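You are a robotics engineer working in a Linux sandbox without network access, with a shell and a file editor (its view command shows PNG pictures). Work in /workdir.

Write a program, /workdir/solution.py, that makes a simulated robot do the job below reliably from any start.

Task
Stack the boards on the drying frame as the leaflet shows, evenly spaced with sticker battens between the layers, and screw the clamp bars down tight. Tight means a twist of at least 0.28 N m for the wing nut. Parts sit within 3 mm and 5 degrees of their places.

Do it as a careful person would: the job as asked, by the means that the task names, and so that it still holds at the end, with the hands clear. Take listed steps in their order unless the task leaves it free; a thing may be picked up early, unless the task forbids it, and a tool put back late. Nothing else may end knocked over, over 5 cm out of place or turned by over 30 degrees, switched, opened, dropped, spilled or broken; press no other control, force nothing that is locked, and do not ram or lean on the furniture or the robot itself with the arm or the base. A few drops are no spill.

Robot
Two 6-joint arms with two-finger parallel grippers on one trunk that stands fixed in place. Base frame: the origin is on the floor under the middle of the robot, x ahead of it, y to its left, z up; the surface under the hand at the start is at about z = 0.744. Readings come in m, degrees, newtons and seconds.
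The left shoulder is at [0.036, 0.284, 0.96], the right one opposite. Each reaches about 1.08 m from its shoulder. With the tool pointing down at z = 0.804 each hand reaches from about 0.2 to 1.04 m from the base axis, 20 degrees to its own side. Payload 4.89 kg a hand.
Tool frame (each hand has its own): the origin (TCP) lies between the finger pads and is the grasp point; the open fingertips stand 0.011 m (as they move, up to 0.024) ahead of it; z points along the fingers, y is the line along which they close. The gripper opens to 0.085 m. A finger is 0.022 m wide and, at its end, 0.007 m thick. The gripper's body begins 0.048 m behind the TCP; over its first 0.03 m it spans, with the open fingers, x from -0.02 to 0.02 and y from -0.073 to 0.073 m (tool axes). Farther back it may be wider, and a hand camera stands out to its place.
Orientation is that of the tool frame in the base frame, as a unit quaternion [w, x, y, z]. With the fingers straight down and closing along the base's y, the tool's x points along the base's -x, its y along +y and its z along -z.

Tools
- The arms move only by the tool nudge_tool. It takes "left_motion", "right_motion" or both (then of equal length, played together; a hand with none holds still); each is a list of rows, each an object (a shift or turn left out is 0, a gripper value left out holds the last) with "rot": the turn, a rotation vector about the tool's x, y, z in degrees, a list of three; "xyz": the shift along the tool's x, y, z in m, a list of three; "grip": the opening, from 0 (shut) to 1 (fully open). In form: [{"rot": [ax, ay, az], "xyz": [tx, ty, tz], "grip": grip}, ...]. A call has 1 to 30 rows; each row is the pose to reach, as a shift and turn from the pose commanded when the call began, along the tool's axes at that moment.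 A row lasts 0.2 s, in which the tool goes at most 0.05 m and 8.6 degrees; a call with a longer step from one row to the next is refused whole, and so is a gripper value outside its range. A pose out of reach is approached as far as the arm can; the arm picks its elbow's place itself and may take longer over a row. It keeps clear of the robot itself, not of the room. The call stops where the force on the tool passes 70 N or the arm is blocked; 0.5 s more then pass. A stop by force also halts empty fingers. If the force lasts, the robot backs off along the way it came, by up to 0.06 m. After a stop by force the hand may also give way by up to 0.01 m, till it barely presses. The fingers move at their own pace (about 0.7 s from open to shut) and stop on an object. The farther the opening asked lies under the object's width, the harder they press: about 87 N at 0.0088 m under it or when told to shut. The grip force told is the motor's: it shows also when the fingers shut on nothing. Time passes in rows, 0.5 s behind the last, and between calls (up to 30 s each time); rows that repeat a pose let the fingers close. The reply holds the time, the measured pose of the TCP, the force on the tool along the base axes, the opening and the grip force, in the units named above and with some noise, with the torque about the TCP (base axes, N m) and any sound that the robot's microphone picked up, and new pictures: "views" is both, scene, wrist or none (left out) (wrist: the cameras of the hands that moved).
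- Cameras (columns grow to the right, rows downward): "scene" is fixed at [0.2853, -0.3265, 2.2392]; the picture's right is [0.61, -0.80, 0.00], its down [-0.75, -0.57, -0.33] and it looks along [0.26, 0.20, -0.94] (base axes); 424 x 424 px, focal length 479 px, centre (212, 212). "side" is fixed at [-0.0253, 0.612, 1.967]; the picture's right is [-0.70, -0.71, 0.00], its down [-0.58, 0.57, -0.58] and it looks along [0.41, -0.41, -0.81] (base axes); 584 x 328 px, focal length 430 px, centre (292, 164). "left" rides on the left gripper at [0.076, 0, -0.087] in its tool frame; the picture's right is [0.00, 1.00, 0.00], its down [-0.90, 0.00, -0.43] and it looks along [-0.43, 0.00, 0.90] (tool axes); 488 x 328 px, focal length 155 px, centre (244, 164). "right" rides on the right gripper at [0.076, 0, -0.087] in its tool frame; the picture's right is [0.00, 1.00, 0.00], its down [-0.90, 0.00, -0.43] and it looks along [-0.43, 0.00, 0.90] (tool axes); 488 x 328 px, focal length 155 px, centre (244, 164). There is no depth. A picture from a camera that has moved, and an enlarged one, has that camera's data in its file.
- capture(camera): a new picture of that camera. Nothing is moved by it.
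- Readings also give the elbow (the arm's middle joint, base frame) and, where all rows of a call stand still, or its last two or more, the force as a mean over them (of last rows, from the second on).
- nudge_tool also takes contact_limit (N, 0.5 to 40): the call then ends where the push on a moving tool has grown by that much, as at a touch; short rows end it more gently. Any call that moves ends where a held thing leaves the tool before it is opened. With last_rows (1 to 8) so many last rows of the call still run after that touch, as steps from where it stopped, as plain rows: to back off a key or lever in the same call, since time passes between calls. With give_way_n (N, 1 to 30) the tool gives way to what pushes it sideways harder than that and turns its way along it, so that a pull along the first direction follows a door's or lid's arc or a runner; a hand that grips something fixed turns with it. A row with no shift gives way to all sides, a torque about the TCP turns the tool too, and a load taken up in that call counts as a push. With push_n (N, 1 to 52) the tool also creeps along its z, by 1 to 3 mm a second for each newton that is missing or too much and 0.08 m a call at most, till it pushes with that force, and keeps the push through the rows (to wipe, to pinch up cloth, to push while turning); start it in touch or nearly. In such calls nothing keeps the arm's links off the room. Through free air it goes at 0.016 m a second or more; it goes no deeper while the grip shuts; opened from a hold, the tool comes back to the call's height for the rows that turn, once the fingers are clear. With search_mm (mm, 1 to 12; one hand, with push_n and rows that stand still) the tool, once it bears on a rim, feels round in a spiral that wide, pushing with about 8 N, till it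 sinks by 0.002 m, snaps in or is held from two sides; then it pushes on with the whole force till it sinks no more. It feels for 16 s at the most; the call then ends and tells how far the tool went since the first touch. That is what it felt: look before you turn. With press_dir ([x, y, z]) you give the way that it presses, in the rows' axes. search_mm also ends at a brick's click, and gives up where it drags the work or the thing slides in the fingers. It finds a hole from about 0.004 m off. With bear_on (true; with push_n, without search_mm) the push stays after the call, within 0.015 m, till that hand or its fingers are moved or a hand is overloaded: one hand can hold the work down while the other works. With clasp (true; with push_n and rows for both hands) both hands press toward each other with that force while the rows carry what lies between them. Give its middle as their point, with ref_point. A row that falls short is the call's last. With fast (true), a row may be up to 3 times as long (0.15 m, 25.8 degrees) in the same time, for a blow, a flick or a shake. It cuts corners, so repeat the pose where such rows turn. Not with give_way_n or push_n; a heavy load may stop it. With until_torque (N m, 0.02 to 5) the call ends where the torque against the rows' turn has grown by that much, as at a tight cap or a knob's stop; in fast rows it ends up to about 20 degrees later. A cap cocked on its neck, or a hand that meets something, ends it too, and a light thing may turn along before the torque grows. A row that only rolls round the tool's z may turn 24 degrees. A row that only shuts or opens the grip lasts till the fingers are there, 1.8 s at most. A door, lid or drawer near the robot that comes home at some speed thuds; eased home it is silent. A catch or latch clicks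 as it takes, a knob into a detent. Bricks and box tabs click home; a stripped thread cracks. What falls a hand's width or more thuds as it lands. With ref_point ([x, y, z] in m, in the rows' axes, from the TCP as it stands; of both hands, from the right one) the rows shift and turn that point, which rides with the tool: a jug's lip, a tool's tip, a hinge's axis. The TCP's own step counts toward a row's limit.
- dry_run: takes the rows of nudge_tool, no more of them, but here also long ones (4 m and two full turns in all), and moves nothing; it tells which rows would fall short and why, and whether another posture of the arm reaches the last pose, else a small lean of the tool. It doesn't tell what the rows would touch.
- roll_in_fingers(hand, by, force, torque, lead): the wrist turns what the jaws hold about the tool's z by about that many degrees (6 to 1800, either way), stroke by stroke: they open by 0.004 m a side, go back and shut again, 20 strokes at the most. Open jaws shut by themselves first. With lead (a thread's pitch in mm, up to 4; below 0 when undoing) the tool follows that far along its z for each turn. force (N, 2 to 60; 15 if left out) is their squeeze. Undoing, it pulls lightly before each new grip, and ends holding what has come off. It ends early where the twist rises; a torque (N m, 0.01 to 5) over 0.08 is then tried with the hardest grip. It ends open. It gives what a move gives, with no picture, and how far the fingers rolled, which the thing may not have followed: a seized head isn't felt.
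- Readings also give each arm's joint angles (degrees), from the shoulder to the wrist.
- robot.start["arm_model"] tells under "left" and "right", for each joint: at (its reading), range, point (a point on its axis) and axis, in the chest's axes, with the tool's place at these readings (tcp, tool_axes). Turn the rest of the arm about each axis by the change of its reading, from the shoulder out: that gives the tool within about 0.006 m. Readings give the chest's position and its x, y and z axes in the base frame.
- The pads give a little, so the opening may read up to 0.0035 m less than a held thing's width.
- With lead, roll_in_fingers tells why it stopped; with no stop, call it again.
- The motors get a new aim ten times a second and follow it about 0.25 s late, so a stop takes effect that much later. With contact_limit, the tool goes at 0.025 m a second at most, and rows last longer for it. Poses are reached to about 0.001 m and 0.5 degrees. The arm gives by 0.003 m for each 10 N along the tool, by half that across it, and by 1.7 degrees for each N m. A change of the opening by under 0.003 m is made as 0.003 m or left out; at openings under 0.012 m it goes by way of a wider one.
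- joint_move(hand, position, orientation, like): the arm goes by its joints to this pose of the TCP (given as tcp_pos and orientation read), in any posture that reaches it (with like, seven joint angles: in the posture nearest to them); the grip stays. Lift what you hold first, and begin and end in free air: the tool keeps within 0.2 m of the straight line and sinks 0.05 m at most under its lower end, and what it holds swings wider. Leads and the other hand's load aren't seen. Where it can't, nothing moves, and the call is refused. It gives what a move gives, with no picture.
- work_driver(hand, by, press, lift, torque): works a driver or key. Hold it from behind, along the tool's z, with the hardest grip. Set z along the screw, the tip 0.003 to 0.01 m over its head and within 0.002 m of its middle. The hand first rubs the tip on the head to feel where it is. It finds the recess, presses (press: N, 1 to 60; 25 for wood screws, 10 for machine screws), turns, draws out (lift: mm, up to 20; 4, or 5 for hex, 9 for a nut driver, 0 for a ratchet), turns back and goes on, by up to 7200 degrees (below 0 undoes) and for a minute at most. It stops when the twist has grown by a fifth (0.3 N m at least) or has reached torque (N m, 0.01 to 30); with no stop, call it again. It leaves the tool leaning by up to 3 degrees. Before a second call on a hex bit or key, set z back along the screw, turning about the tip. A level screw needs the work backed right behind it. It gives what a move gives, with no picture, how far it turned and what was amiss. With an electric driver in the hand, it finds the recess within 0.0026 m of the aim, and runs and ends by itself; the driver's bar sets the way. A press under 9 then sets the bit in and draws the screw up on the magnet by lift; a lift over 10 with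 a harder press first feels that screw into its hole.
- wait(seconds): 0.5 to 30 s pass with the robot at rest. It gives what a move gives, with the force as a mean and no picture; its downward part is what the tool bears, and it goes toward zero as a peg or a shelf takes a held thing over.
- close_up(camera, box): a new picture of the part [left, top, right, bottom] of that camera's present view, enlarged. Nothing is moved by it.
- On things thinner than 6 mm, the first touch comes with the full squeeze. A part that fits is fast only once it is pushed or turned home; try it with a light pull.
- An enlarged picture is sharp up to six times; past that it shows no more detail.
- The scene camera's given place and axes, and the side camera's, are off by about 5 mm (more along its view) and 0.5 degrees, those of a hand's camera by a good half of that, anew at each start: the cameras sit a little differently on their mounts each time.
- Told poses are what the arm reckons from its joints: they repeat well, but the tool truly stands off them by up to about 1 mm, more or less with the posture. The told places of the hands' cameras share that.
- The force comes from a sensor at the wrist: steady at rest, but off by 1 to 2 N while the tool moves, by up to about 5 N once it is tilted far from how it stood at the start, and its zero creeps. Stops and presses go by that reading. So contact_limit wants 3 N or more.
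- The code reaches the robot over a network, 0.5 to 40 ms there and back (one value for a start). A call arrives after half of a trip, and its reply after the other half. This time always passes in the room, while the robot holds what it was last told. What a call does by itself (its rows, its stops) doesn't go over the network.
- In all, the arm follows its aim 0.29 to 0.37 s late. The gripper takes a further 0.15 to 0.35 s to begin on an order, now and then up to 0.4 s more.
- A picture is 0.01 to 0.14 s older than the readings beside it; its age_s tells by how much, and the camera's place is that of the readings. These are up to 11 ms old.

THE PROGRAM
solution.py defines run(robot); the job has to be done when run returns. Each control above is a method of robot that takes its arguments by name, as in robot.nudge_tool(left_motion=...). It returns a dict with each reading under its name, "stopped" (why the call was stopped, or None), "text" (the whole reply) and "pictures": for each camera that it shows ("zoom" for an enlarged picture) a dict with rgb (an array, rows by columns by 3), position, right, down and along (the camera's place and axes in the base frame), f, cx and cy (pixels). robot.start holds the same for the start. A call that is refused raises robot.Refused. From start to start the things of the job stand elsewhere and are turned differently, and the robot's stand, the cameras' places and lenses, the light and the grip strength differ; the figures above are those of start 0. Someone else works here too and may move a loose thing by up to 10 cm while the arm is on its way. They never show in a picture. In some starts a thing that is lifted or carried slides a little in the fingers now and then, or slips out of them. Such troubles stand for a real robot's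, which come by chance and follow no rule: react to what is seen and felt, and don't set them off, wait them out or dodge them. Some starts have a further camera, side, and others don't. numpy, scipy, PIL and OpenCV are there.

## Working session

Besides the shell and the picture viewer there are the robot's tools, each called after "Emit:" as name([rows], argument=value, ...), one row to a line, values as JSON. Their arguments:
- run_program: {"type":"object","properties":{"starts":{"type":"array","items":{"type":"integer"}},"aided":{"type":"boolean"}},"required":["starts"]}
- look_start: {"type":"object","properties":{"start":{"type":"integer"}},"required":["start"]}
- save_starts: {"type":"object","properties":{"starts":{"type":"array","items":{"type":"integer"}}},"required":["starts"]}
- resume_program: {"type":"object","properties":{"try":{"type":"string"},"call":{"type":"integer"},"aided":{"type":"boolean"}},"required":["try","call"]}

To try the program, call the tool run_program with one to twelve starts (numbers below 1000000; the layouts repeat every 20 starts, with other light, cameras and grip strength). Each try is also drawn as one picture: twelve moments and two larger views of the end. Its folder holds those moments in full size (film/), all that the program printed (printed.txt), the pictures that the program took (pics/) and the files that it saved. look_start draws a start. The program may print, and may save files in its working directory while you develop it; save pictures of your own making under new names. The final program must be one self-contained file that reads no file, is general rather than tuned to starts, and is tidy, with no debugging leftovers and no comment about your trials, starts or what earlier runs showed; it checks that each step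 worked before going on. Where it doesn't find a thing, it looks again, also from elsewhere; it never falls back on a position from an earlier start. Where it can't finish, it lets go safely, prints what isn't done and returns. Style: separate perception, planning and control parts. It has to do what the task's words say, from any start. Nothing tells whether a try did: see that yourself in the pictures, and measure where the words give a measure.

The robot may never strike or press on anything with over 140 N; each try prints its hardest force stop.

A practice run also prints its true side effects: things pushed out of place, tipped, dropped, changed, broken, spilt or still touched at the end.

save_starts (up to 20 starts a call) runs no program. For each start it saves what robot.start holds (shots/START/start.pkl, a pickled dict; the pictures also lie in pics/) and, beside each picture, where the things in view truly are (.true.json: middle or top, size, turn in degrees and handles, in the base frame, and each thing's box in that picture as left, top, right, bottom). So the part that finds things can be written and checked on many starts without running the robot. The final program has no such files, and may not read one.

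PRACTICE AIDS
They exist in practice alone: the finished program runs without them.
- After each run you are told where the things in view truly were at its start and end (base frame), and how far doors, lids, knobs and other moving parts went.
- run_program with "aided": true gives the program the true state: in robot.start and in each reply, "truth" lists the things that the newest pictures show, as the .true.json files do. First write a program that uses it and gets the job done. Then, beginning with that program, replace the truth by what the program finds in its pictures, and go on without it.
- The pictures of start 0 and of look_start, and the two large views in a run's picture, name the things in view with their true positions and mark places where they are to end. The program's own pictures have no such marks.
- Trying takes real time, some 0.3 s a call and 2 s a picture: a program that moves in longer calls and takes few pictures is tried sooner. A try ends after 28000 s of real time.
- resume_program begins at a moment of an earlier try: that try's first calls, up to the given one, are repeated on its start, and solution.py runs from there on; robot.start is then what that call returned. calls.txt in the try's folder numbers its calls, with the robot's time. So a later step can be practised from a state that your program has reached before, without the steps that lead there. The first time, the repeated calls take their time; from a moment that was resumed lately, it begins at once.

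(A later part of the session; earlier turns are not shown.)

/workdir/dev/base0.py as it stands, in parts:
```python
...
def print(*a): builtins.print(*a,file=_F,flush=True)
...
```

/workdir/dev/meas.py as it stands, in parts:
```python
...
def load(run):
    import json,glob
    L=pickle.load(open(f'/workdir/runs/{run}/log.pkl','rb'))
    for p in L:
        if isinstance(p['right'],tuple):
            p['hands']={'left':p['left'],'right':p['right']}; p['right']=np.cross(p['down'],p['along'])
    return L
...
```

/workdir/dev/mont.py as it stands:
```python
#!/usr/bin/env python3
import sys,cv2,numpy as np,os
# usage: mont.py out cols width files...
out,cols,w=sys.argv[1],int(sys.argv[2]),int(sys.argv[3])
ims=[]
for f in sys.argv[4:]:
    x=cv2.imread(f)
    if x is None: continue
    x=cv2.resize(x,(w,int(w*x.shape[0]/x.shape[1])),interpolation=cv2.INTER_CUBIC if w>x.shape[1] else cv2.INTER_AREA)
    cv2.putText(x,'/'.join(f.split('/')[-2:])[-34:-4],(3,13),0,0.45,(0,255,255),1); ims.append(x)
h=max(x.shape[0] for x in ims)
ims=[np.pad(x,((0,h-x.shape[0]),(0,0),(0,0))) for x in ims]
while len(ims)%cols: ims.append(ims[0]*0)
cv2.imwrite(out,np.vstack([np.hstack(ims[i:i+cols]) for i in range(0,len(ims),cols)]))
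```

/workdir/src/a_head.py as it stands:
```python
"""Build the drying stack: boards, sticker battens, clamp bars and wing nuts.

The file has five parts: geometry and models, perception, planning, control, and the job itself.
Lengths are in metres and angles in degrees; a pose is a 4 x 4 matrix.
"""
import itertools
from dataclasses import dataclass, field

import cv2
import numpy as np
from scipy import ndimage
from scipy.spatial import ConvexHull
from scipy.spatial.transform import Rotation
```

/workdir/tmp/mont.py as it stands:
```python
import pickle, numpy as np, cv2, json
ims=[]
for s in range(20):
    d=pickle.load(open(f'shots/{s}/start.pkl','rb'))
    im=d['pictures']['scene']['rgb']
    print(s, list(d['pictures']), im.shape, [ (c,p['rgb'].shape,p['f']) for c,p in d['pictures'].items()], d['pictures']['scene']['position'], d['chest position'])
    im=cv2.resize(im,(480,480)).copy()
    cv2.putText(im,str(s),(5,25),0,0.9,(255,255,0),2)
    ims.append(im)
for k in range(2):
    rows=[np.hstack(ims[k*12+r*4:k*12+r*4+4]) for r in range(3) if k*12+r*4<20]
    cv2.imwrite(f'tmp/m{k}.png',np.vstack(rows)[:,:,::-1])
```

```bash
cd /workdir && cat dev/base0.py dev/base1.py dev/e6.py dev/meas.py
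```

```text
import numpy as np, cv2, pickle, time
from scipy.spatial.transform import Rotation as Rot
np.set_printoptions(precision=4, suppress=True, linewidth=200)
def down(yaw, pitch=0.0):
    """yaw: direction (deg) of tool x in the base; pitch: turn about tool y"""
    c,s=np.cos(np.radians(yaw)),np.sin(np.radians(yaw))
    R=np.array([[c,s,0],[s,-c,0],[0,0,-1.]])
    return R@Rot.from_rotvec([0,np.radians(pitch),0]).as_matrix()
import builtins
_F=open('out.txt','w')
def print(*a): builtins.print(*a,file=_F,flush=True)
class Rig:
    def __init__(s, robot):
        s.robot=robot; s.st={}; s.upd(robot.start); s.n=0; s.cam={'left':[0.076,0,-0.087],'right':[0.076,0,-0.087]}; s.log=[]
    def upd(s,r):
        for k,v in r.items():
            if k not in('pictures',): s.st[k]=v
        return r
    def pos(s,h): return np.array(s.st[h+'_tcp_pos'])
    def R(s,h):
        w,x,y,z=s.st[h+'_orientation']; return Rot.from_quat([x,y,z,w]).as_matrix()
    def show(s,h,tag=''):
        print(tag,'t',s.st.get('clock'),'p',s.pos(h),'F',s.st[h+'_contact_force'],'T',s.st[h+'_wrist_torque'],'gap',s.st[h+'_finger_gap'],'gf',s.st[h+'_gripper_force'],'j',s.st[h+'_joint angles'],'stop',s.st.get('stopped'))
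    def nudge(s,h,rows,**k):
        return s.upd(s.robot.nudge_tool(**{h+'_motion':rows},**k))
    def move(s,h,p=None,R=None,grip=None,step=0.04,astep=8,hold=1,**k):
        for it in range(5):
            p0,R0=s.pos(h),s.R(h)
            if p is None: p=p0
            if R is None: R=R0
            d=R0.T@(np.array(p)-p0); rv=np.degrees(Rot.from_matrix(R0.T@R).as_rotvec())
            n=max(1,int(np.ceil(max(np.linalg.norm(d)/step,np.linalg.norm(rv)/astep))))
            m=min(n,30-hold)
            rows=[{'xyz':list(d*i/n),'rot':list(rv*i/n)} for i in range(1,m+1)]
            if grip is not None: rows[0]['grip']=grip
            rows+= [dict(rows[-1]) for _ in range(hold)]
            r=s.nudge(h,rows,**k)
            if m==n or r['stopped']: return r
    def grip(s,h,g):
        return s.nudge(h,[{'grip':g}])
    def snap(s,cam,box=None,name=None):
        t=time.time()
        if box is None: p=s.robot.capture(camera=cam)['pictures'][cam]
        else: p=s.robot.close_up(camera=cam,box=[int(b) for b in box])['pictures']['zoom']
        p=dict(p); p['cam']=cam; p['name']=name; p['box']=box
        p['hands']={h:(s.pos(h),s.R(h),s.st[h+'_finger_gap']) for h in('left','right')}
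        s.log.append(p)
        if name: cv2.imwrite(name+'.png',p['rgb'][:,:,::-1])
        return p
    def zoom(s,cam,pt,z=6,name=None):
        if cam in('left','right'):
            R=s.R(cam); o=s.pos(cam)+R@s.cam[cam]
            d=R.T@(np.array(pt)-o); a=d@[-0.4305,0,0.9026]
            u=244+154.7*d[1]/a; v=164+154.7*(d@[-0.9026,0,-0.4305])/a; W,H=488,328
        else:
            c=s.robot.start['pictures'][cam]; d=np.array(pt)-c['position']; a=d@c['along']
            u=c['cx']+c['f']*(d@c['right'])/a; v=c['cy']+c['f']*(d@c['down'])/a; H,W=c['rgb'].shape[:2]
        w,h=W/z/2,H/z/2
        u=np.clip(u,w,W-w); v=np.clip(v,h,H-h)
        return s.snap(cam,[u-w,v-h,u+w,v+h],name)
    def save(s): pickle.dump(s.log,open('log.pkl','wb'))
def extra(r):
    return [l for l in r['text'].split('\n') if not l.startswith(('left_','right_','chest','clock')) and 'joints allow' not in l]
class Rig2(Rig):
    def __init__(s,robot):
        super().__init__(robot); s.aim={h:(s.pos(h),s.R(h)) for h in('left','right')}
    def err(s,h):
        p,R=s.aim[h]; return np.round((s.pos(h)-p)*1000,1), np.round(np.degrees(Rot.from_matrix(s.R(h)@R.T).as_rotvec()),2)
    def nudge(s,h,rows,**k):
        r=super().nudge(h,rows,**k); p,R=s.aim[h]; l=rows[-1]
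        if r['stopped'] and 'measured one' in r['stopped'] or 'out of reach' in r['text']: s.aim[h]=(s.pos(h),s.R(h))
        elif r['stopped']:
            d=R@np.array(l.get('xyz',[0,0,0.])); d=d/max(1e-9,np.linalg.norm(d)); s.aim[h]=(p+d*(d@(s.pos(h)-p)),R)
        else:
            p=p+R@np.array(l.get('xyz',[0,0,0.])); R2=R@Rot.from_rotvec(np.radians(l.get('rot',[0,0,0.]))).as_matrix()
            if 'push_n' in k: p=p+R[:,2]*(R[:,2]@(s.pos(h)-p))
            s.aim[h]=(p,R2)
        return r
    def move(s,h,p=None,R=None,grip=None,step=0.04,astep=8,hold=1,**k):
        for it in range(5):
            p0,R0=s.aim[h]
            if p is None: p=p0
            if R is None: R=R0
            d=R0.T@(np.array(p)-p0); rv=np.degrees(Rot.from_matrix(R0.T@R).as_rotvec())
            n=max(1,int(np.ceil(max(np.linalg.norm(d)/step,np.linalg.norm(rv)/astep))))
            m=min(n,30-hold)
            rows=[{'xyz':list(d*i/n),'rot':list(rv*i/n)} for i in range(1,m+1)]
            if grip is not None: rows[0]['grip']=grip
            rows+= [dict(rows[-1]) for _ in range(hold)]
            r=s.nudge(h,rows,**k)
            if m==n or r['stopped']: return r
    def sh(s,h,r,tag):
        print(tag,'t',s.st.get('clock'),'z',s.pos(h)[2],'err',*s.err(h),'F',s.st[h+'_contact_force'],'T',s.st[h+'_wrist_torque'],'gap',s.st[h+'_finger_gap'],s.st[h+'_gripper_force'],'j7',s.st[h+'_joint angles'][6],extra(r) or '')
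def run(robot):
    g=Rig(robot); t0=time.time()
    T=robot.start['truth']
    fr=[t for t in T if t['name']=='drying frame'][0]
    zt=fr['foot_top_z'][0]; c=np.array(fr['centre'][:2]+[zt])
    pickle.dump(T,open('truth.pkl','wb'))
    park={'left':[0.30,0.80,1.15],'right':[0.30,-0.80,1.15]}
    for h in park: g.move(h,park[h],down(180))
    g.snap('scene',[0,0,424,424],name='scene')
    for i,b in enumerate([[0,0,230,230],[194,0,424,230],[0,194,230,424],[194,194,424,424]]): g.snap('scene',b,name=f'scene{i}')
    g.zoom('scene',c+[-0.2,0,0],3,'scene_nuts')
    g.zoom('scene',c+[0.38,0,0.1],2.2,'scene_leaf')
    for h,sg in (('left',1),('right',-1)):
        g.move(h,c+[0,sg*0.33,0.42],down(180)); g.snap(h,[0,0,488,328],name=f'{h}_overz'); g.snap(h,[94,0,394,202],name=f'{h}_over2')
        for k,nm in enumerate(['dark board','pale board'] if h=='left' else ['sticker batten','clamp bar']):
            t=min([t for t in T if t['name']==nm and sg*t['centre'][1]>0],key=lambda t:abs(t['centre'][0]-0.65))
            yaw=(t['yaw']%180)+(180 if h=='left' else 0); R=down(yaw)
            g.move(h,np.array(t['centre'])+[0,0,0.24]-R[:,0]*0.02,R); g.snap(h,[94,0,394,202],name=f'{h}_hover{k}')
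        g.move(h,c+[-0.17,sg*0.08,0.26],down(180)); g.snap(h,[94,0,394,202],name=f'{h}_nuts')
        for k,(yaw,pitch,H) in enumerate([(180,0,0.33),(180,-20,0.27),(180+sg*85,20,0.27),(180+sg*85,-15,0.3),(180,0,0.24),(180-sg*85,0,0.3)]):
            R=down(yaw,pitch)
            p=c+[0,0,0.06]-R[:,2]*(H-0.06)-R[:,0]*0.02
            g.move(h,p,R,hold=2); g.snap(h,[94,0,394,202],name=f'{h}_z{k}')
        g.move(h,c+[0,sg*0.2,0.35],down(180))
        if h=='left': g.move(h,park[h],down(180))
    g.save()
# offline shape measurement
exec(open('/workdir/src/a_head.py').read()+open('/workdir/src/b_geom.py').read())
import pickle
np.set_printoptions(precision=4, suppress=True, linewidth=200)
def tipz(g): return 0.011+np.sqrt(0.0572**2-(g/2-0.005)**2)-0.0432
YZ=make_pose(axes=[[0,0,1],[1,0,0],[0,1,0]])
def gripper(g):
    t=tipz(g); P=[]
    for s in (0,180):
        P.append(block(span(0.022),(g/2,g/2+0.008),(t-0.038,t),turn(z=s)))
        P.append(Prism([(g/2,t-0.04),(g/2+0.025,t-0.04),(g/2+0.012,t-0.01),(g/2,t-0.01)],-0.008,0.008,turn(z=s)@YZ))
        P.append(Prism([(0.005,-0.08),(0.065,-0.08),(g/2+0.022,t-0.04),(g/2,t-0.04)],-0.02,0.02,turn(z=s)@YZ))
    P.append(block(span(0.04),span(0.08),(-0.09,-0.065)))
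    return Shape(P)
class V:
    def __init__(s,p):
        s.p=p; s.rgb=p['rgb']; s.img=cv2.GaussianBlur(p['rgb'].astype(np.float32),(0,0),0.8)
        U,_,Vt=np.linalg.svd(np.c_[p['right'],p['down'],p['along']])
        s.T=make_pose(p['position'],U@Vt); s.f=p['f']; s.c=np.array([p['cx'],p['cy']])-0.5
    def proj(s,P): return P[:,:2]/P[:,2:]*s.f+s.c
MOUNT=make_pose([0.076,0,-0.087],np.c_[[0,1,0],[-0.9026,0,-0.4305],[-0.4305,0,0.9026]])
def load(run):
    import json,glob
    L=pickle.load(open(f'/workdir/runs/{run}/log.pkl','rb'))
    for p in L:
        if isinstance(p['right'],tuple):
            p['hands']={'left':p['left'],'right':p['right']}; p['right']=np.cross(p['down'],p['along'])
    return L
def match(v,shape,C,r,gap=None):
    idx=shape.edges_seen_from(inverse(C)[:3,3])
    P=apply(C,shape.points[idx]); ok=P[:,2]>0.02
    if gap is not None: ok&=~GR(gap).hides(apply(MOUNT,P),MOUNT[:3,3],0.005)
    idx,P=idx[ok],P[ok]
    uv=v.proj(P); t=unit(v.proj(P+1e-4*shape.tangents[idx]@C[:3,:3].T)-uv); n=np.c_[-t[:,1],t[:,0]]
    H,W=v.img.shape[:2]; ok=(uv[:,0]>4)&(uv[:,0]<W-5)&(uv[:,1]>4)&(uv[:,1]<H-5)
    idx,uv,t,n=idx[ok],uv[ok],t[ok],n[ok]
    if len(idx)==0: return idx,uv,n,np.zeros(0)
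    s=np.arange(-r-2,r+2.01,0.5)
    prof=0
    for k in(-1.5,0,1.5):
        q=(uv[:,None]+s[None,:,None]*n[:,None]+k*t[:,None]).astype(np.float32)
        prof=prof+cv2.remap(v.img,q[...,0],q[...,1],cv2.INTER_CUBIC,borderMode=cv2.BORDER_REPLICATE)/3
    g=np.linalg.norm(prof[:,4:]-prof[:,:-4],axis=2)/2; s=s[2:-2]
    pk=(g[:,1:-1]>=g[:,:-2])&(g[:,1:-1]>g[:,2:])
    sc=np.where(pk,np.sqrt(g[:,1:-1])*np.exp(-0.5*(s[1:-1]/(0.7*r))**2),0)
    j=sc.argmax(1)+1; i=np.arange(len(j)); a,b,c=g[i,j-1],g[i,j],g[i,j+1]
    off=s[j]+0.5*0.5*(a-c)/np.minimum(a-2*b+c,-1e-6)
    w=np.clip((b-2)/8,0,1)*(sc.max(1)>0)
    off=np.where(w>0,off,0)
    return idx,uv+off[:,None]*n,n,w
import functools
GR=functools.lru_cache(None)(gripper)
def solve(views,model,x0,sig,radii,verbose=True):
    """model(x)->(shape, [C per view])"""
    x=np.array(x0,float); sig=np.array(sig,float); free=np.flatnonzero(sig>0)
    for r in radii:
        sh,Cs=model(x)
        M=[match(v,sh,C,r,v.p['hands'][v.p['cam']][2] if v.p['cam'] in('left','right') else None) for v,C in zip(views,Cs)]
        def res(x):
            s2,Cs=model(x)
            assert len(s2.points)==len(sh.points)
            return np.concatenate([((v.proj(apply(C,s2.points[m[0]]))-m[1])*m[2]).sum(1) for v,C,m in zip(views,Cs,M)])
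        w0=np.concatenate([m[3] for m in M]); e=res(x)
        J=np.array([(res(x+1e-5*sig[k]*np.eye(len(x))[k])-e)/1e-5 for k in free]).T
        d=np.zeros(len(free)); pr=((x-x0)[free]/sig[free])
        for it in range(8):
            ee=e+J@d; w=w0/(1+(ee/max(0.4,r/5))**2)
            d=-np.linalg.solve(J.T@(J*w[:,None])+np.eye(len(free)),J.T@(w*e)+pr)
        x[free]+=d*sig[free]
    if verbose:
        k=0;o=[]
        for m in M:
            n=len(m[0]); o.append(np.median(np.abs(ee[k:k+n])[m[3]>0.5]) if n else 0); k+=n
        print('med res',np.round(o,2))
    return x
def draw(v,shape,C,k=2):
    im=cv2.resize(v.rgb,None,fx=k,fy=k,interpolation=cv2.INTER_CUBIC)[:,:,::-1].copy()
    idx=shape.edges_seen_from(inverse(C)[:3,3]); P=apply(C,shape.points[idx]); P=P[P[:,2]>0.02]
    for u in (v.proj(P)+0.5)*k-0.5:
        if abs(u).max()<5000: cv2.circle(im,(int(u[0]*16),int(u[1]*16)),8,(0,0,255),-1,cv2.LINE_AA,4)
    return im
```

View /workdir/start0/pics/000_scene.png

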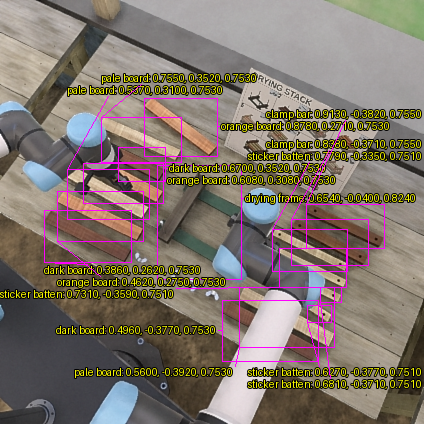

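```bash
cd /workdir && ls runs/010_start21 && dev/mont.py tmp/a.png 4 424 $(for s in 21 24 26 27 28 30 31 33 34 35 39 53; do echo runs/010_start$s/scene.png; done) && dev/mont.py tmp/b.png 4 424 $(for s in 21 24 26 27 28 30 31 33 34 35 39 53; do echo runs/010_start$s/scene_leaf.png; done)
```

```text
calls.txt
film
film.png
left_hover0.png
left_hover1.png
left_nuts.png
left_over2.png
left_overz.png
left_z0.png
left_z1.png
left_z2.png
left_z3.png
left_z4.png
left_z5.png
log.pkl
out.txt
pics
printed.txt
right_hover0.png
right_hover1.png
right_nuts.png
right_over2.png
right_overz.png
right_z0.png
right_z1.png
right_z2.png
right_z3.png
right_z4.png
right_z5.png
scene.png
scene0.png
scene1.png
scene2.png
scene3.png
scene_leaf.png
scene_nuts.png
solution.py
truth.pkl
```

View /workdir/tmp/a.png

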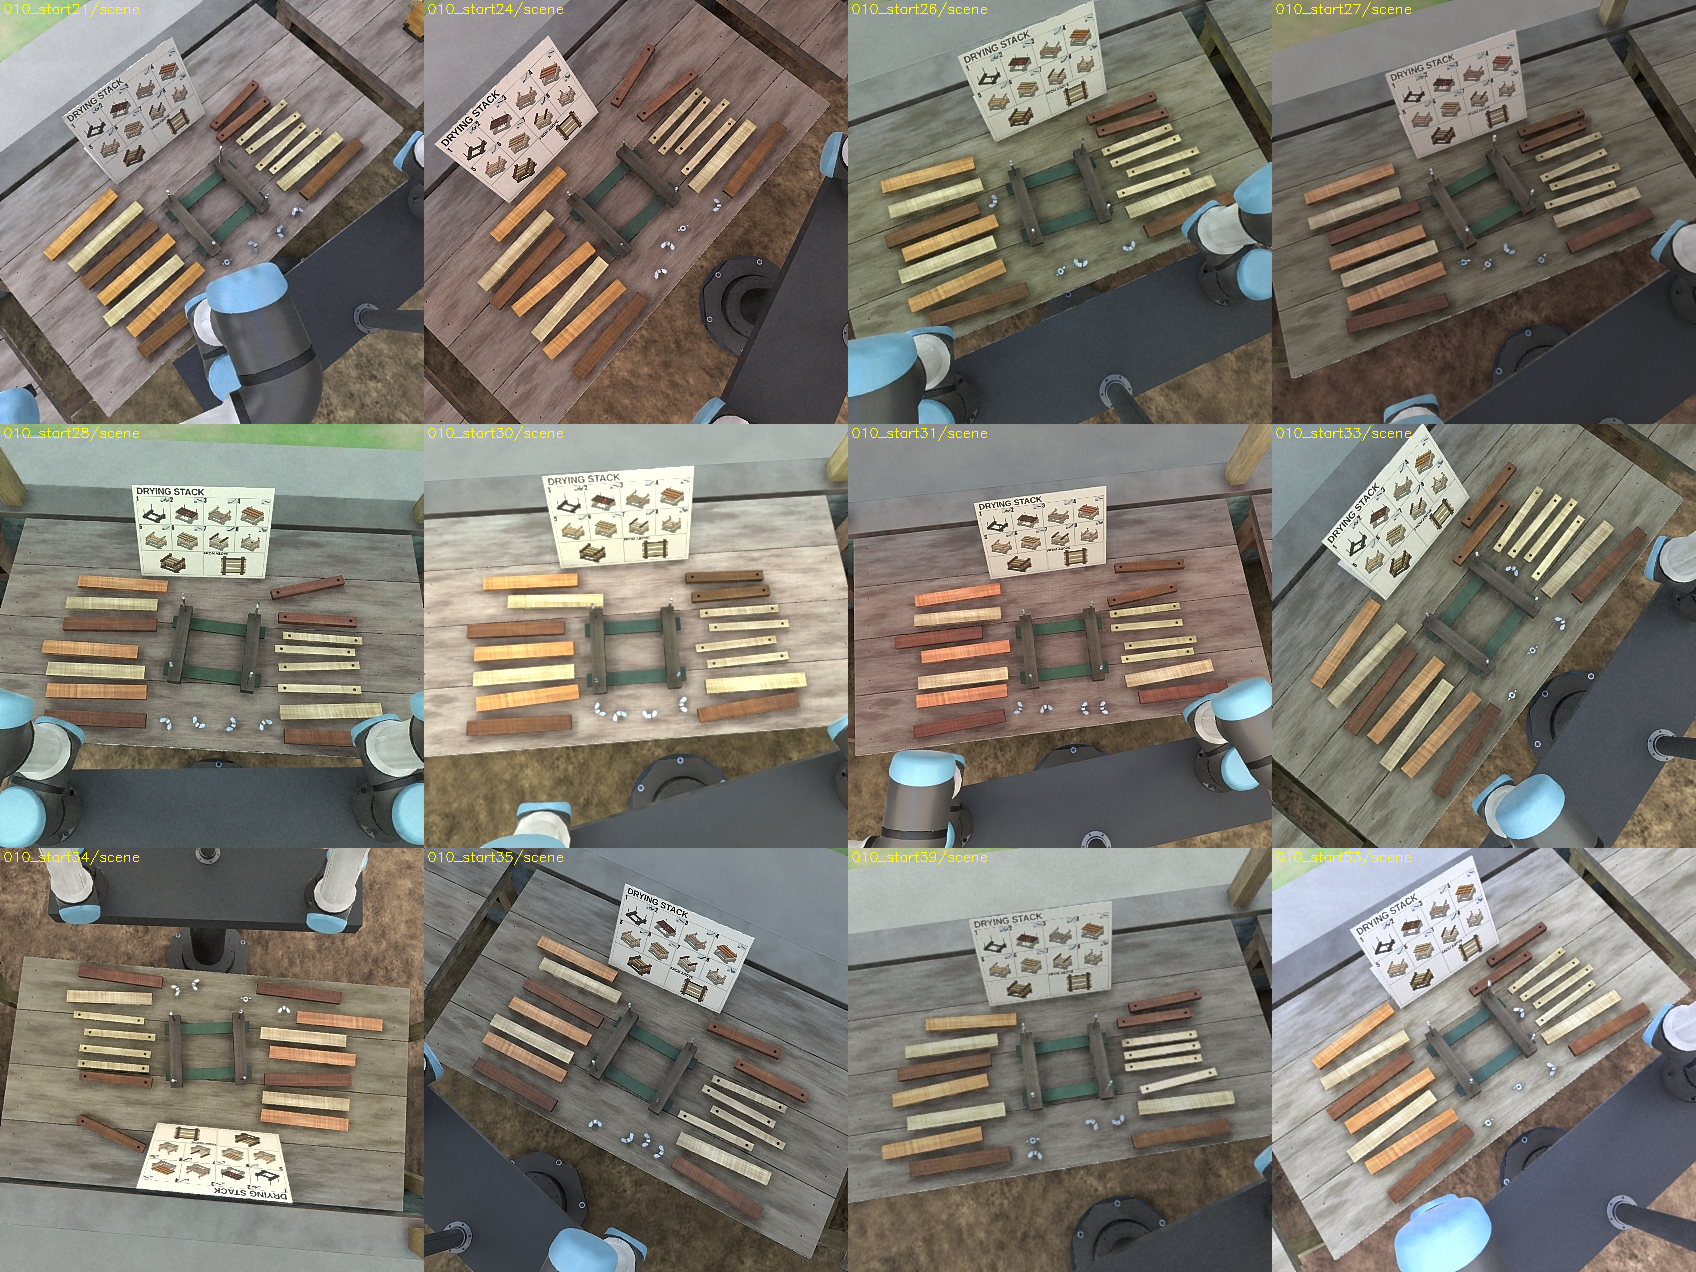

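View /workdir/tmp/b.png

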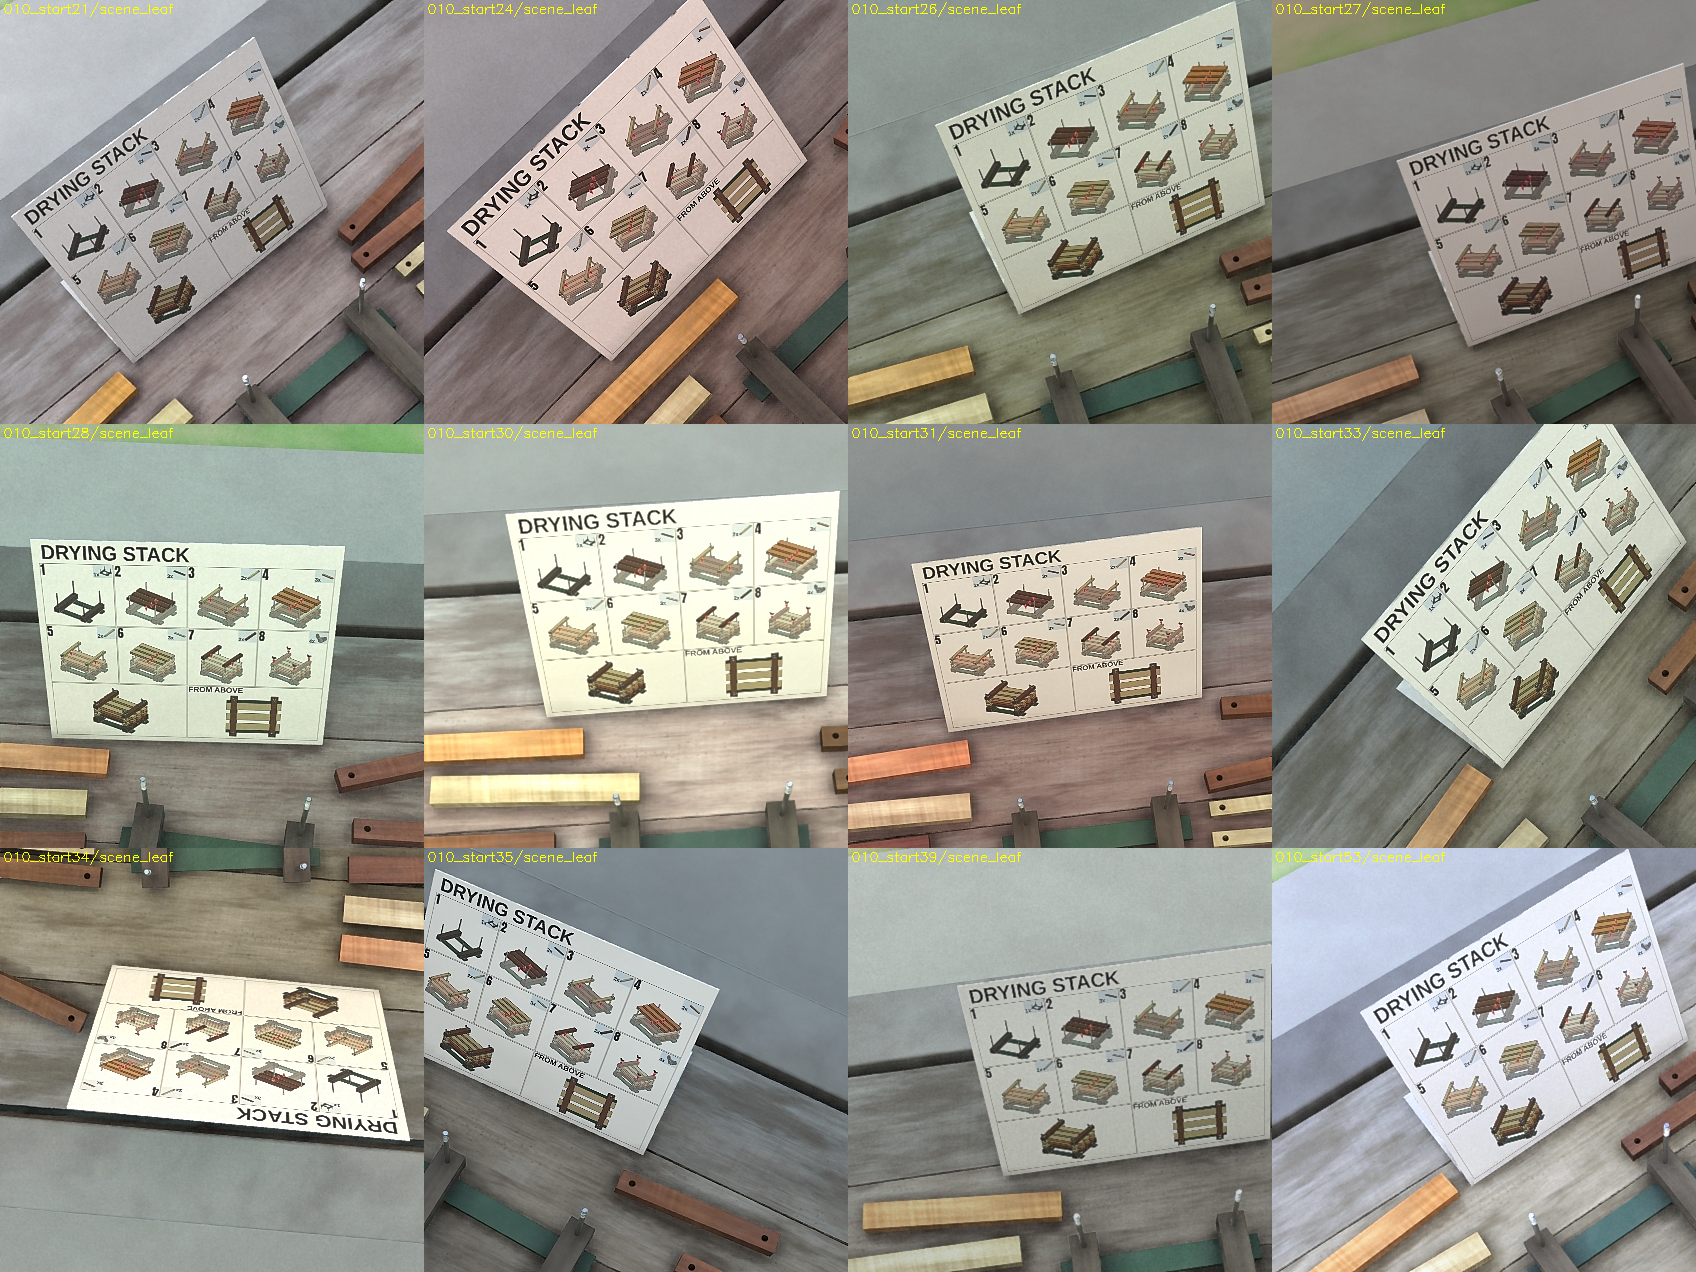

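```bash
cd /workdir && dev/mont.py tmp/a.png 4 440 $(for s in 21 26 30 33; do for n in left_overz left_hover0 right_hover0 right_nuts; do echo runs/010_start$s/$n.png; done; done) && python3 -c "
import pickle
d=pickle.load(open('shots/0/start.pkl','rb'))
print({k:v for k,v in d.items() if k not in('pictures','text')})
print({k:v for k,v in d['pictures']['left'].items() if k!='rgb'})
print(pickle.load(open('runs/010_start21/truth.pkl','rb'))[:3])
"
```

```text
{'stopped': None, 'clock': 0.0, 'left_tcp_pos': [0.5236, 0.2003, 1.0386], 'left_orientation': [0.0, 0.0, 1.0, 0.0], 'left_contact_force': [0.0, 0.0, 0.0], 'left_wrist_torque': [0.0, 0.0, 0.0], 'left_finger_gap': 0.0851, 'left_gripper_force': 0.1, 'left_joint angles': [10.2, 2.3, 0.0, 103.1, 105.4, 90.0, 10.2], 'left_elbow': [0.0762, 0.4101, 1.3851], 'right_tcp_pos': [0.6139, -0.2031, 1.0287], 'right_orientation': [0.0, 0.0, 1.0, 0.0], 'right_contact_force': [0.0, 0.0, 0.0], 'right_wrist_torque': [0.0, 0.0, 0.0], 'right_finger_gap': 0.0851, 'right_gripper_force': 0.0, 'right_joint angles': [8.4, 13.8, 0.0, 91.3, 105.1, 90.0, 8.4], 'right_elbow': [0.1592, -0.3978, 1.3728], 'chest position': [0.0, -0.0001, 0.9598], 'chest axes': [[1.0, 0.0, 0.0], [0.0, 1.0, 0.0], [0.0, 0.0, 1.0]], 'arm_model': {'left': {'at': [10.2, 2.32, 0.0, 103.06, 105.38, 89.98, 10.21], 'range': [[-170.0, 170.0], [-95.0, 112.0], [0.0, 0.0], [2.0, 164.0], [-66.0, 273.0], [-170.0, 170.0], [-175.0, 175.0]], 'point': [[0.06, 0.42, 0.0], [0.0356, 0.2842, 0.0], [0.0356, 0.2842, 0.0], [0.0757, 0.4101, 0.4247], [0.4477, 0.3431, 0.3207], [0.4252, 0.2181, 0.3207], [0.5236, 0.2004, 0.2207]], 'axis': [[0.0, 0.0, -1.0], [0.1772, 0.9842, 0.0], [0.0, 0.0, 0.0], [0.1772, 0.9842, 0.0], [-0.1772, -0.9842, 0.0], [0.9842, -0.1772, 0.0001], [0.0, 0.0004, 1.0]], 'slides':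 [False, False, False, False, False, False, False], 'tcp': [0.5236, 0.2003, 0.0787], 'tool_axes': [[-1.0, -0.0001, 0.0], [-0.0001, 1.0, -0.0004], [0.0, -0.0004, -1.0]]}, 'right': {'at': [8.37, 13.75, 0.0, 91.35, 105.13, 90.0, 8.38], 'range': [[-170.0, 170.0], [-95.0, 112.0], [0.0, 0.0], [2.0, 164.0], [-66.0, 273.0], [-170.0, 170.0], [-175.0, 175.0]], 'point': [[0.06, -0.42, 0.0], [0.0399, -0.2835, 0.0], [0.0399, -0.2835, 0.0], [0.1589, -0.3984, 0.4128], [0.5334, -0.3433, 0.3107], [0.5149, -0.2176, 0.3107], [0.6139, -0.2031, 0.2107]], 'axis': [[0.0, 0.0, 1.0], [-0.1455, 0.9894, 0.0], [0.0, 0.0, 0.0], [-0.1455, 0.9894, 0.0], [0.1455, -0.9894, 0.0], [-0.9894, -0.1455, -0.0005], [0.0005, 0.0, -1.0]], 'slides': [False, False, False, False, False, False, False], 'tcp': [0.614, -0.2031, 0.0687], 'tool_axes': [[-1.0, 0.0002, -0.0005], [0.0002, 1.0, 0.0], [0.0005, 0.0, -1.0]]}}}
{'position': array([0.4471, 0.1997, 1.1245]), 'right': array([ 4.0e-04,  1.0e+00, -1.1e-03]), 'down': array([0.9028, 0.    , 0.4302]), 'along': array([ 0.4302, -0.0011, -0.9028]), 'f': 154.7, 'cx': 244.0, 'cy': 164.0, 'age_s': 0.046}
[{'name': 'drying frame', 'centre': [0.482, 0.153, 0.821], 'size': [0.3, 0.25, 0.16], 'yaw': -84.0, 'tilt': 0, 'foot_top_z': [0.741, 0.901]}, {'name': 'dark board', 'centre': [0.247, 0.472, 0.75], 'size': [0.3, 0.042, 0.018], 'yaw': -88.0, 'tilt': 0, 'foot_top_z': [0.741, 0.759]}, {'name': 'dark board', 'centre': [0.538, 0.506, 0.75], 'size': [0.3, 0.042, 0.018], 'yaw': -83.0, 'tilt': 0, 'foot_top_z': [0.741, 0.759]}]
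```

View /workdir/tmp/a.png

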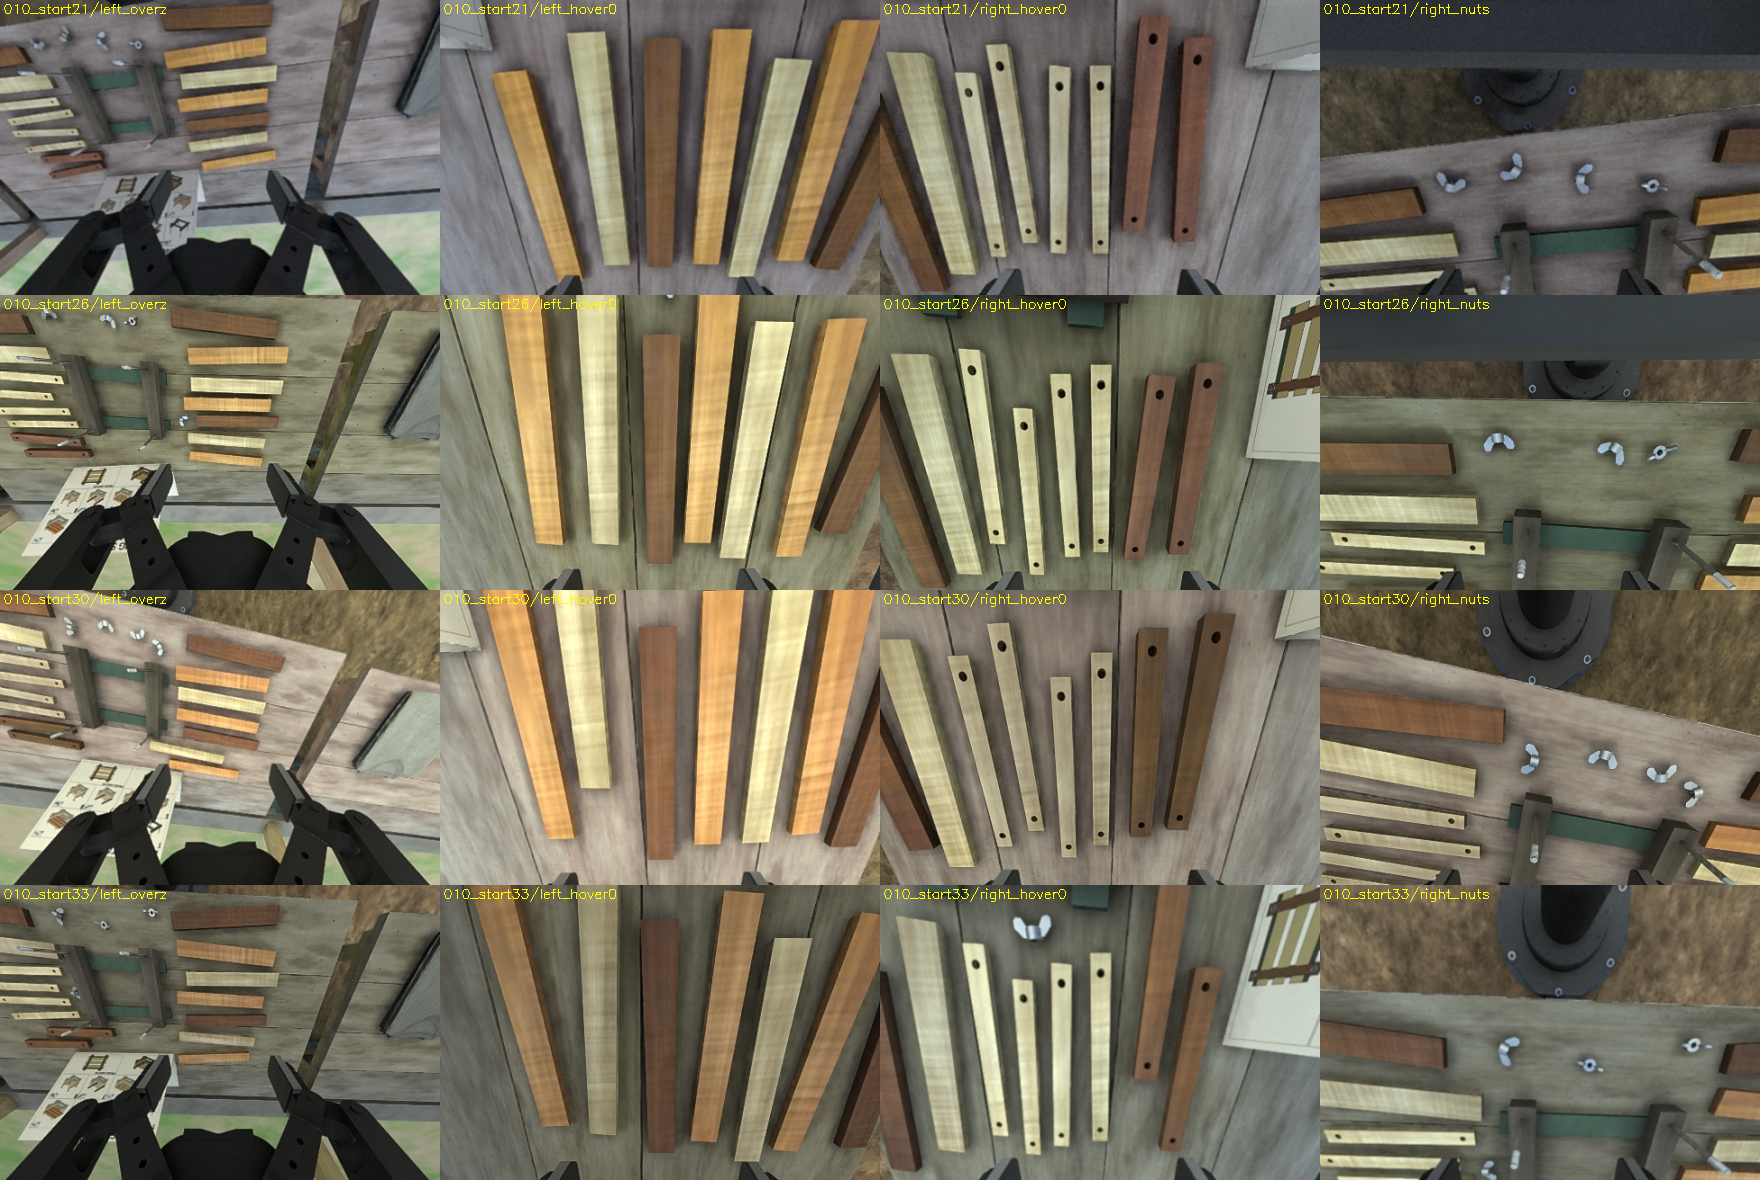

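```bash
cd /workdir && ls runs/005_start2/*.png | xargs -n1 basename | tr '\n' ' ' && cat dev/e3.py dev/m4.py && dev/mont.py tmp/a.png 3 600 runs/005_start2/G*.png runs/005_start2/H*.png
```

```text
A0.png A1.png A10.png A2.png A3.png A4.png A5.png A6.png A7.png A8.png A9.png B0.png B1.png B10.png B2.png B3.png B4.png B5.png B6.png B7.png B8.png B9.png C0.png C1.png D0.png D1.png G0.png G1.png G2.png G3.png G4.png G5.png H0.png H1.png H2.png H3.png H4.png H5.png L0.png L1.png L2.png L3.png R0.png R1.png R2.png R3.png R4.png S0.png S1.png S2.png SH0.png SH1.png SH2.png T0.png T1.png T2.png TH0.png TH1.png TH2.png film.png def run(robot):
    g=Rig(robot); h='right'; zt=0.7395
    g.cam[h]=np.array([0.076,0,-0.087])+np.c_[[0,1,0],[-0.9026,0,-0.4305],[-0.4305,0,0.9026]]@[-0.00157,-0.00535,0.01236]
    g.move('left',[0.30,0.75,1.15],down(180))
    def view(name,pt,yaw,pitch,back,dx,z):
        R=down(yaw,pitch); g.move(h,np.array(pt)-R[:,2]*back-R[:,0]*dx,R,hold=2); g.zoom(h,pt,z,name)
    A=[0.4513,-0.0185,zt+0.011]; B=[0.4485,0.0499,zt+0.008]; C=[0.4822,-0.198,zt+.008]; D=[0.5552,-0.2101,zt+.008]
    g.move(h,[0.45,-0.02,1.0],down(180))
    for k,(yaw,pitch,dx) in enumerate([(180,0,0.06),(180,0,0),(180,-25,0),(180,-35,-0.01),(135,0,0),(90,0,0),(90,-30,0),(90,0,0.06),(180,0,0.03),(240,0,0),(270,-20,0)]):
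        view(f'A{k}',A,yaw,pitch,0.045,dx,3.5)
        g.zoom(h,B,3,f'B{k}')
    g.move(h,[0.45,-0.02,1.0],down(180))
    for k,gr in enumerate([1,0.75,0.5,0.25,0.1,0]):
        g.grip(h,gr); g.show(h); g.snap(h,[0,0,488,328],f'G{k}'); g.snap(h,[150,160,338,286],f'H{k}')
    g.grip(h,1)
    rod=[0.667-0.105-0.002,-0.024-0.11+0.002,zt+0.155]
    for k,(yaw,pitch,dx) in enumerate([(180,0,0.06),(180,0,0),(180,-35,0),(90,0,0),(90,-30,0)]):
        view(f'R{k}',rod,yaw,pitch,0.035,dx,6)
    g.zoom(h,C,6,'C0'); g.zoom(h,D,6,'D0')
    g.move(h,[0.55,-0.25,1.0],down(90))
    for k,(yaw,pitch,dx) in enumerate([(90,0,0.06),(90,0,0),(180,0,0.05)]):
        view(f'S{k}',[0.675,-0.35,zt+0.014],yaw,pitch,0.15,dx,1.5); g.zoom(h,[0.675+0.004,-0.35+0.105,zt+0.014],6,f'SH{k}')
    g.zoom(h,C,6,'C1'); g.zoom(h,D,6,'D1')
    for k,(yaw,pitch,dx) in enumerate([(90,0,0.06),(90,0,0),(180,0,0.05)]):
        view(f'T{k}',[0.824,-0.39,zt+0.022],yaw,pitch,0.15,dx,1.5); g.zoom(h,[0.824+0.004,-0.39+0.105,zt+0.022],6,f'TH{k}')
    g.move(h,[0.78,-0.13,1.05],down(180,-25)); g.show(h)
    g.snap(h,[0,0,488,328],'L0')
    g.zoom(h,[1.02,-0.14,0.79],4,'L1')
    g.snap('scene',[215,95,286,166],'L2')
    g.snap('scene',[230,50,301,121],'L3')
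    g.save()
from meas import *
exec(open('m3.py').read().split('@functools')[0])
M0=[-0.00165,-0.00535,0.0126,-0.19,-0.25,-0.05]; m=step_pose(M0)
F=shift(0.667-0.00034,-0.024+0.00077,0.7393)@turn(z=-91.077)
rod=apply(F,[0.11,-0.105,0.1595]); print(rod)
vs=[V(L[f'R{k}']) for k in range(5)]
@functools.lru_cache(64)
def tip(r,R,c,l,r2): return FS([cylinder(r,(-c,0)),cylinder(R,(-l,-c)),cylinder(r2,(-0.06,-l))],(),lambda a,b,o:12 if o else 2)
def model(x): return tip(*x[3:]),[inverse(v.T@m)@shift(*x[:3]) for v in vs]
x=solve(vs,model,np.r_[rod,0.003,0.004,0.0015,0.026,0.0033],[.001]*3+[0]*5,[15,10,8])
x=solve(vs,model,x,[.001]*3+[.0003,.0003,.0005,.002,.0003],[8,6,4,3,3]); print(x[:3],x[3:]*1000)
sh,Cs=model(x); out=[draw(vs[i],sh,Cs[i],1.5) for i in(1,2)]
for nm,c,w,hh in(('S',[0.675,-0.35],0.024,0.014),('T',[0.824,-0.39],0.032,0.022)):
    vs=[V(L[f'{nm}{k}']) for k in range(3)]+[V(L[f'{nm}H{k}']) for k in range(3)]
    @functools.lru_cache(64)
    def bat(r,d,l,w,hh): return FS([block(span(l),span(w),(0,hh))],hole_rim(r,(d,0),hh,UP)+hole_rim(r,(-d,0),hh,UP),lambda a,b,o:1 if np.linalg.norm(a-b)<0.005 else 30)
    def model(x): return bat(*x[4:]),[inverse(v.T@m)@shift(*x[:3])@turn(z=x[3]) for v in vs]
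    x=solve(vs,model,np.r_[c,0.7393,-92,0.005,0.105,0.25,w,hh],[.001]*3+[1]+[0]*5,[10,8])
    x=solve(vs,model,x,[.001]*3+[1]+[0.0005]*5,[6,4,3,2]); print(x[:4],x[4:]*1000)
    sh,Cs=model(x); out.append(draw(vs[5],sh,Cs[5],1.5))
# pads
vs=[V(L[f'H{k}']) for k in range(6)]; gaps=[v.p['hands']['right'][2] for v in vs]
for v in vs: v.p['cam']='x'
for v,g in zip(vs,gaps):
    @functools.lru_cache(64)
    def pad(g,t,th,l): return FS([block(span(0.022),(g/2,g/2+th),(t-l,t),turn(z=s)) for s in (0,180)],(),15)
    def model(x): return pad(*x[1:]),[inverse(MOUNT@m)@shift(0,x[0],0)]
    x=solve([v],model,[0,g+1e-4,tipz(g),0.003,0.0375],[0.001]*5,[6,4,3,2],False); print(g,round(tipz(g),4),x*1000)
for k in(0,3):
    v=V(L[f'G{k}']); out.append(draw(v,gripper(gaps[k]),inverse(MOUNT@m),1.5))
cv2.imwrite('/workdir/tmp/a.png',np.vstack([np.hstack(out[i:i+2]) for i in (0,2,4)]))
for n in ['A0','A5','A10','R0','S0','T0','T2','L0']:
    p=L[n]; t,R,g=p['hands']['right']; print(n,R.T@(p['position']-t)*1000,R.T@p['along'],R.T@p['right'])
for n,p in [(p['name'],p) for p in load('004_start3') if '_z' in p['name']][::2]:
    t,R,g=p['hands'][p['cam']]; print(n,R.T@(p['position']-t)*1000,R.T@p['along'],R.T@p['right'])
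```

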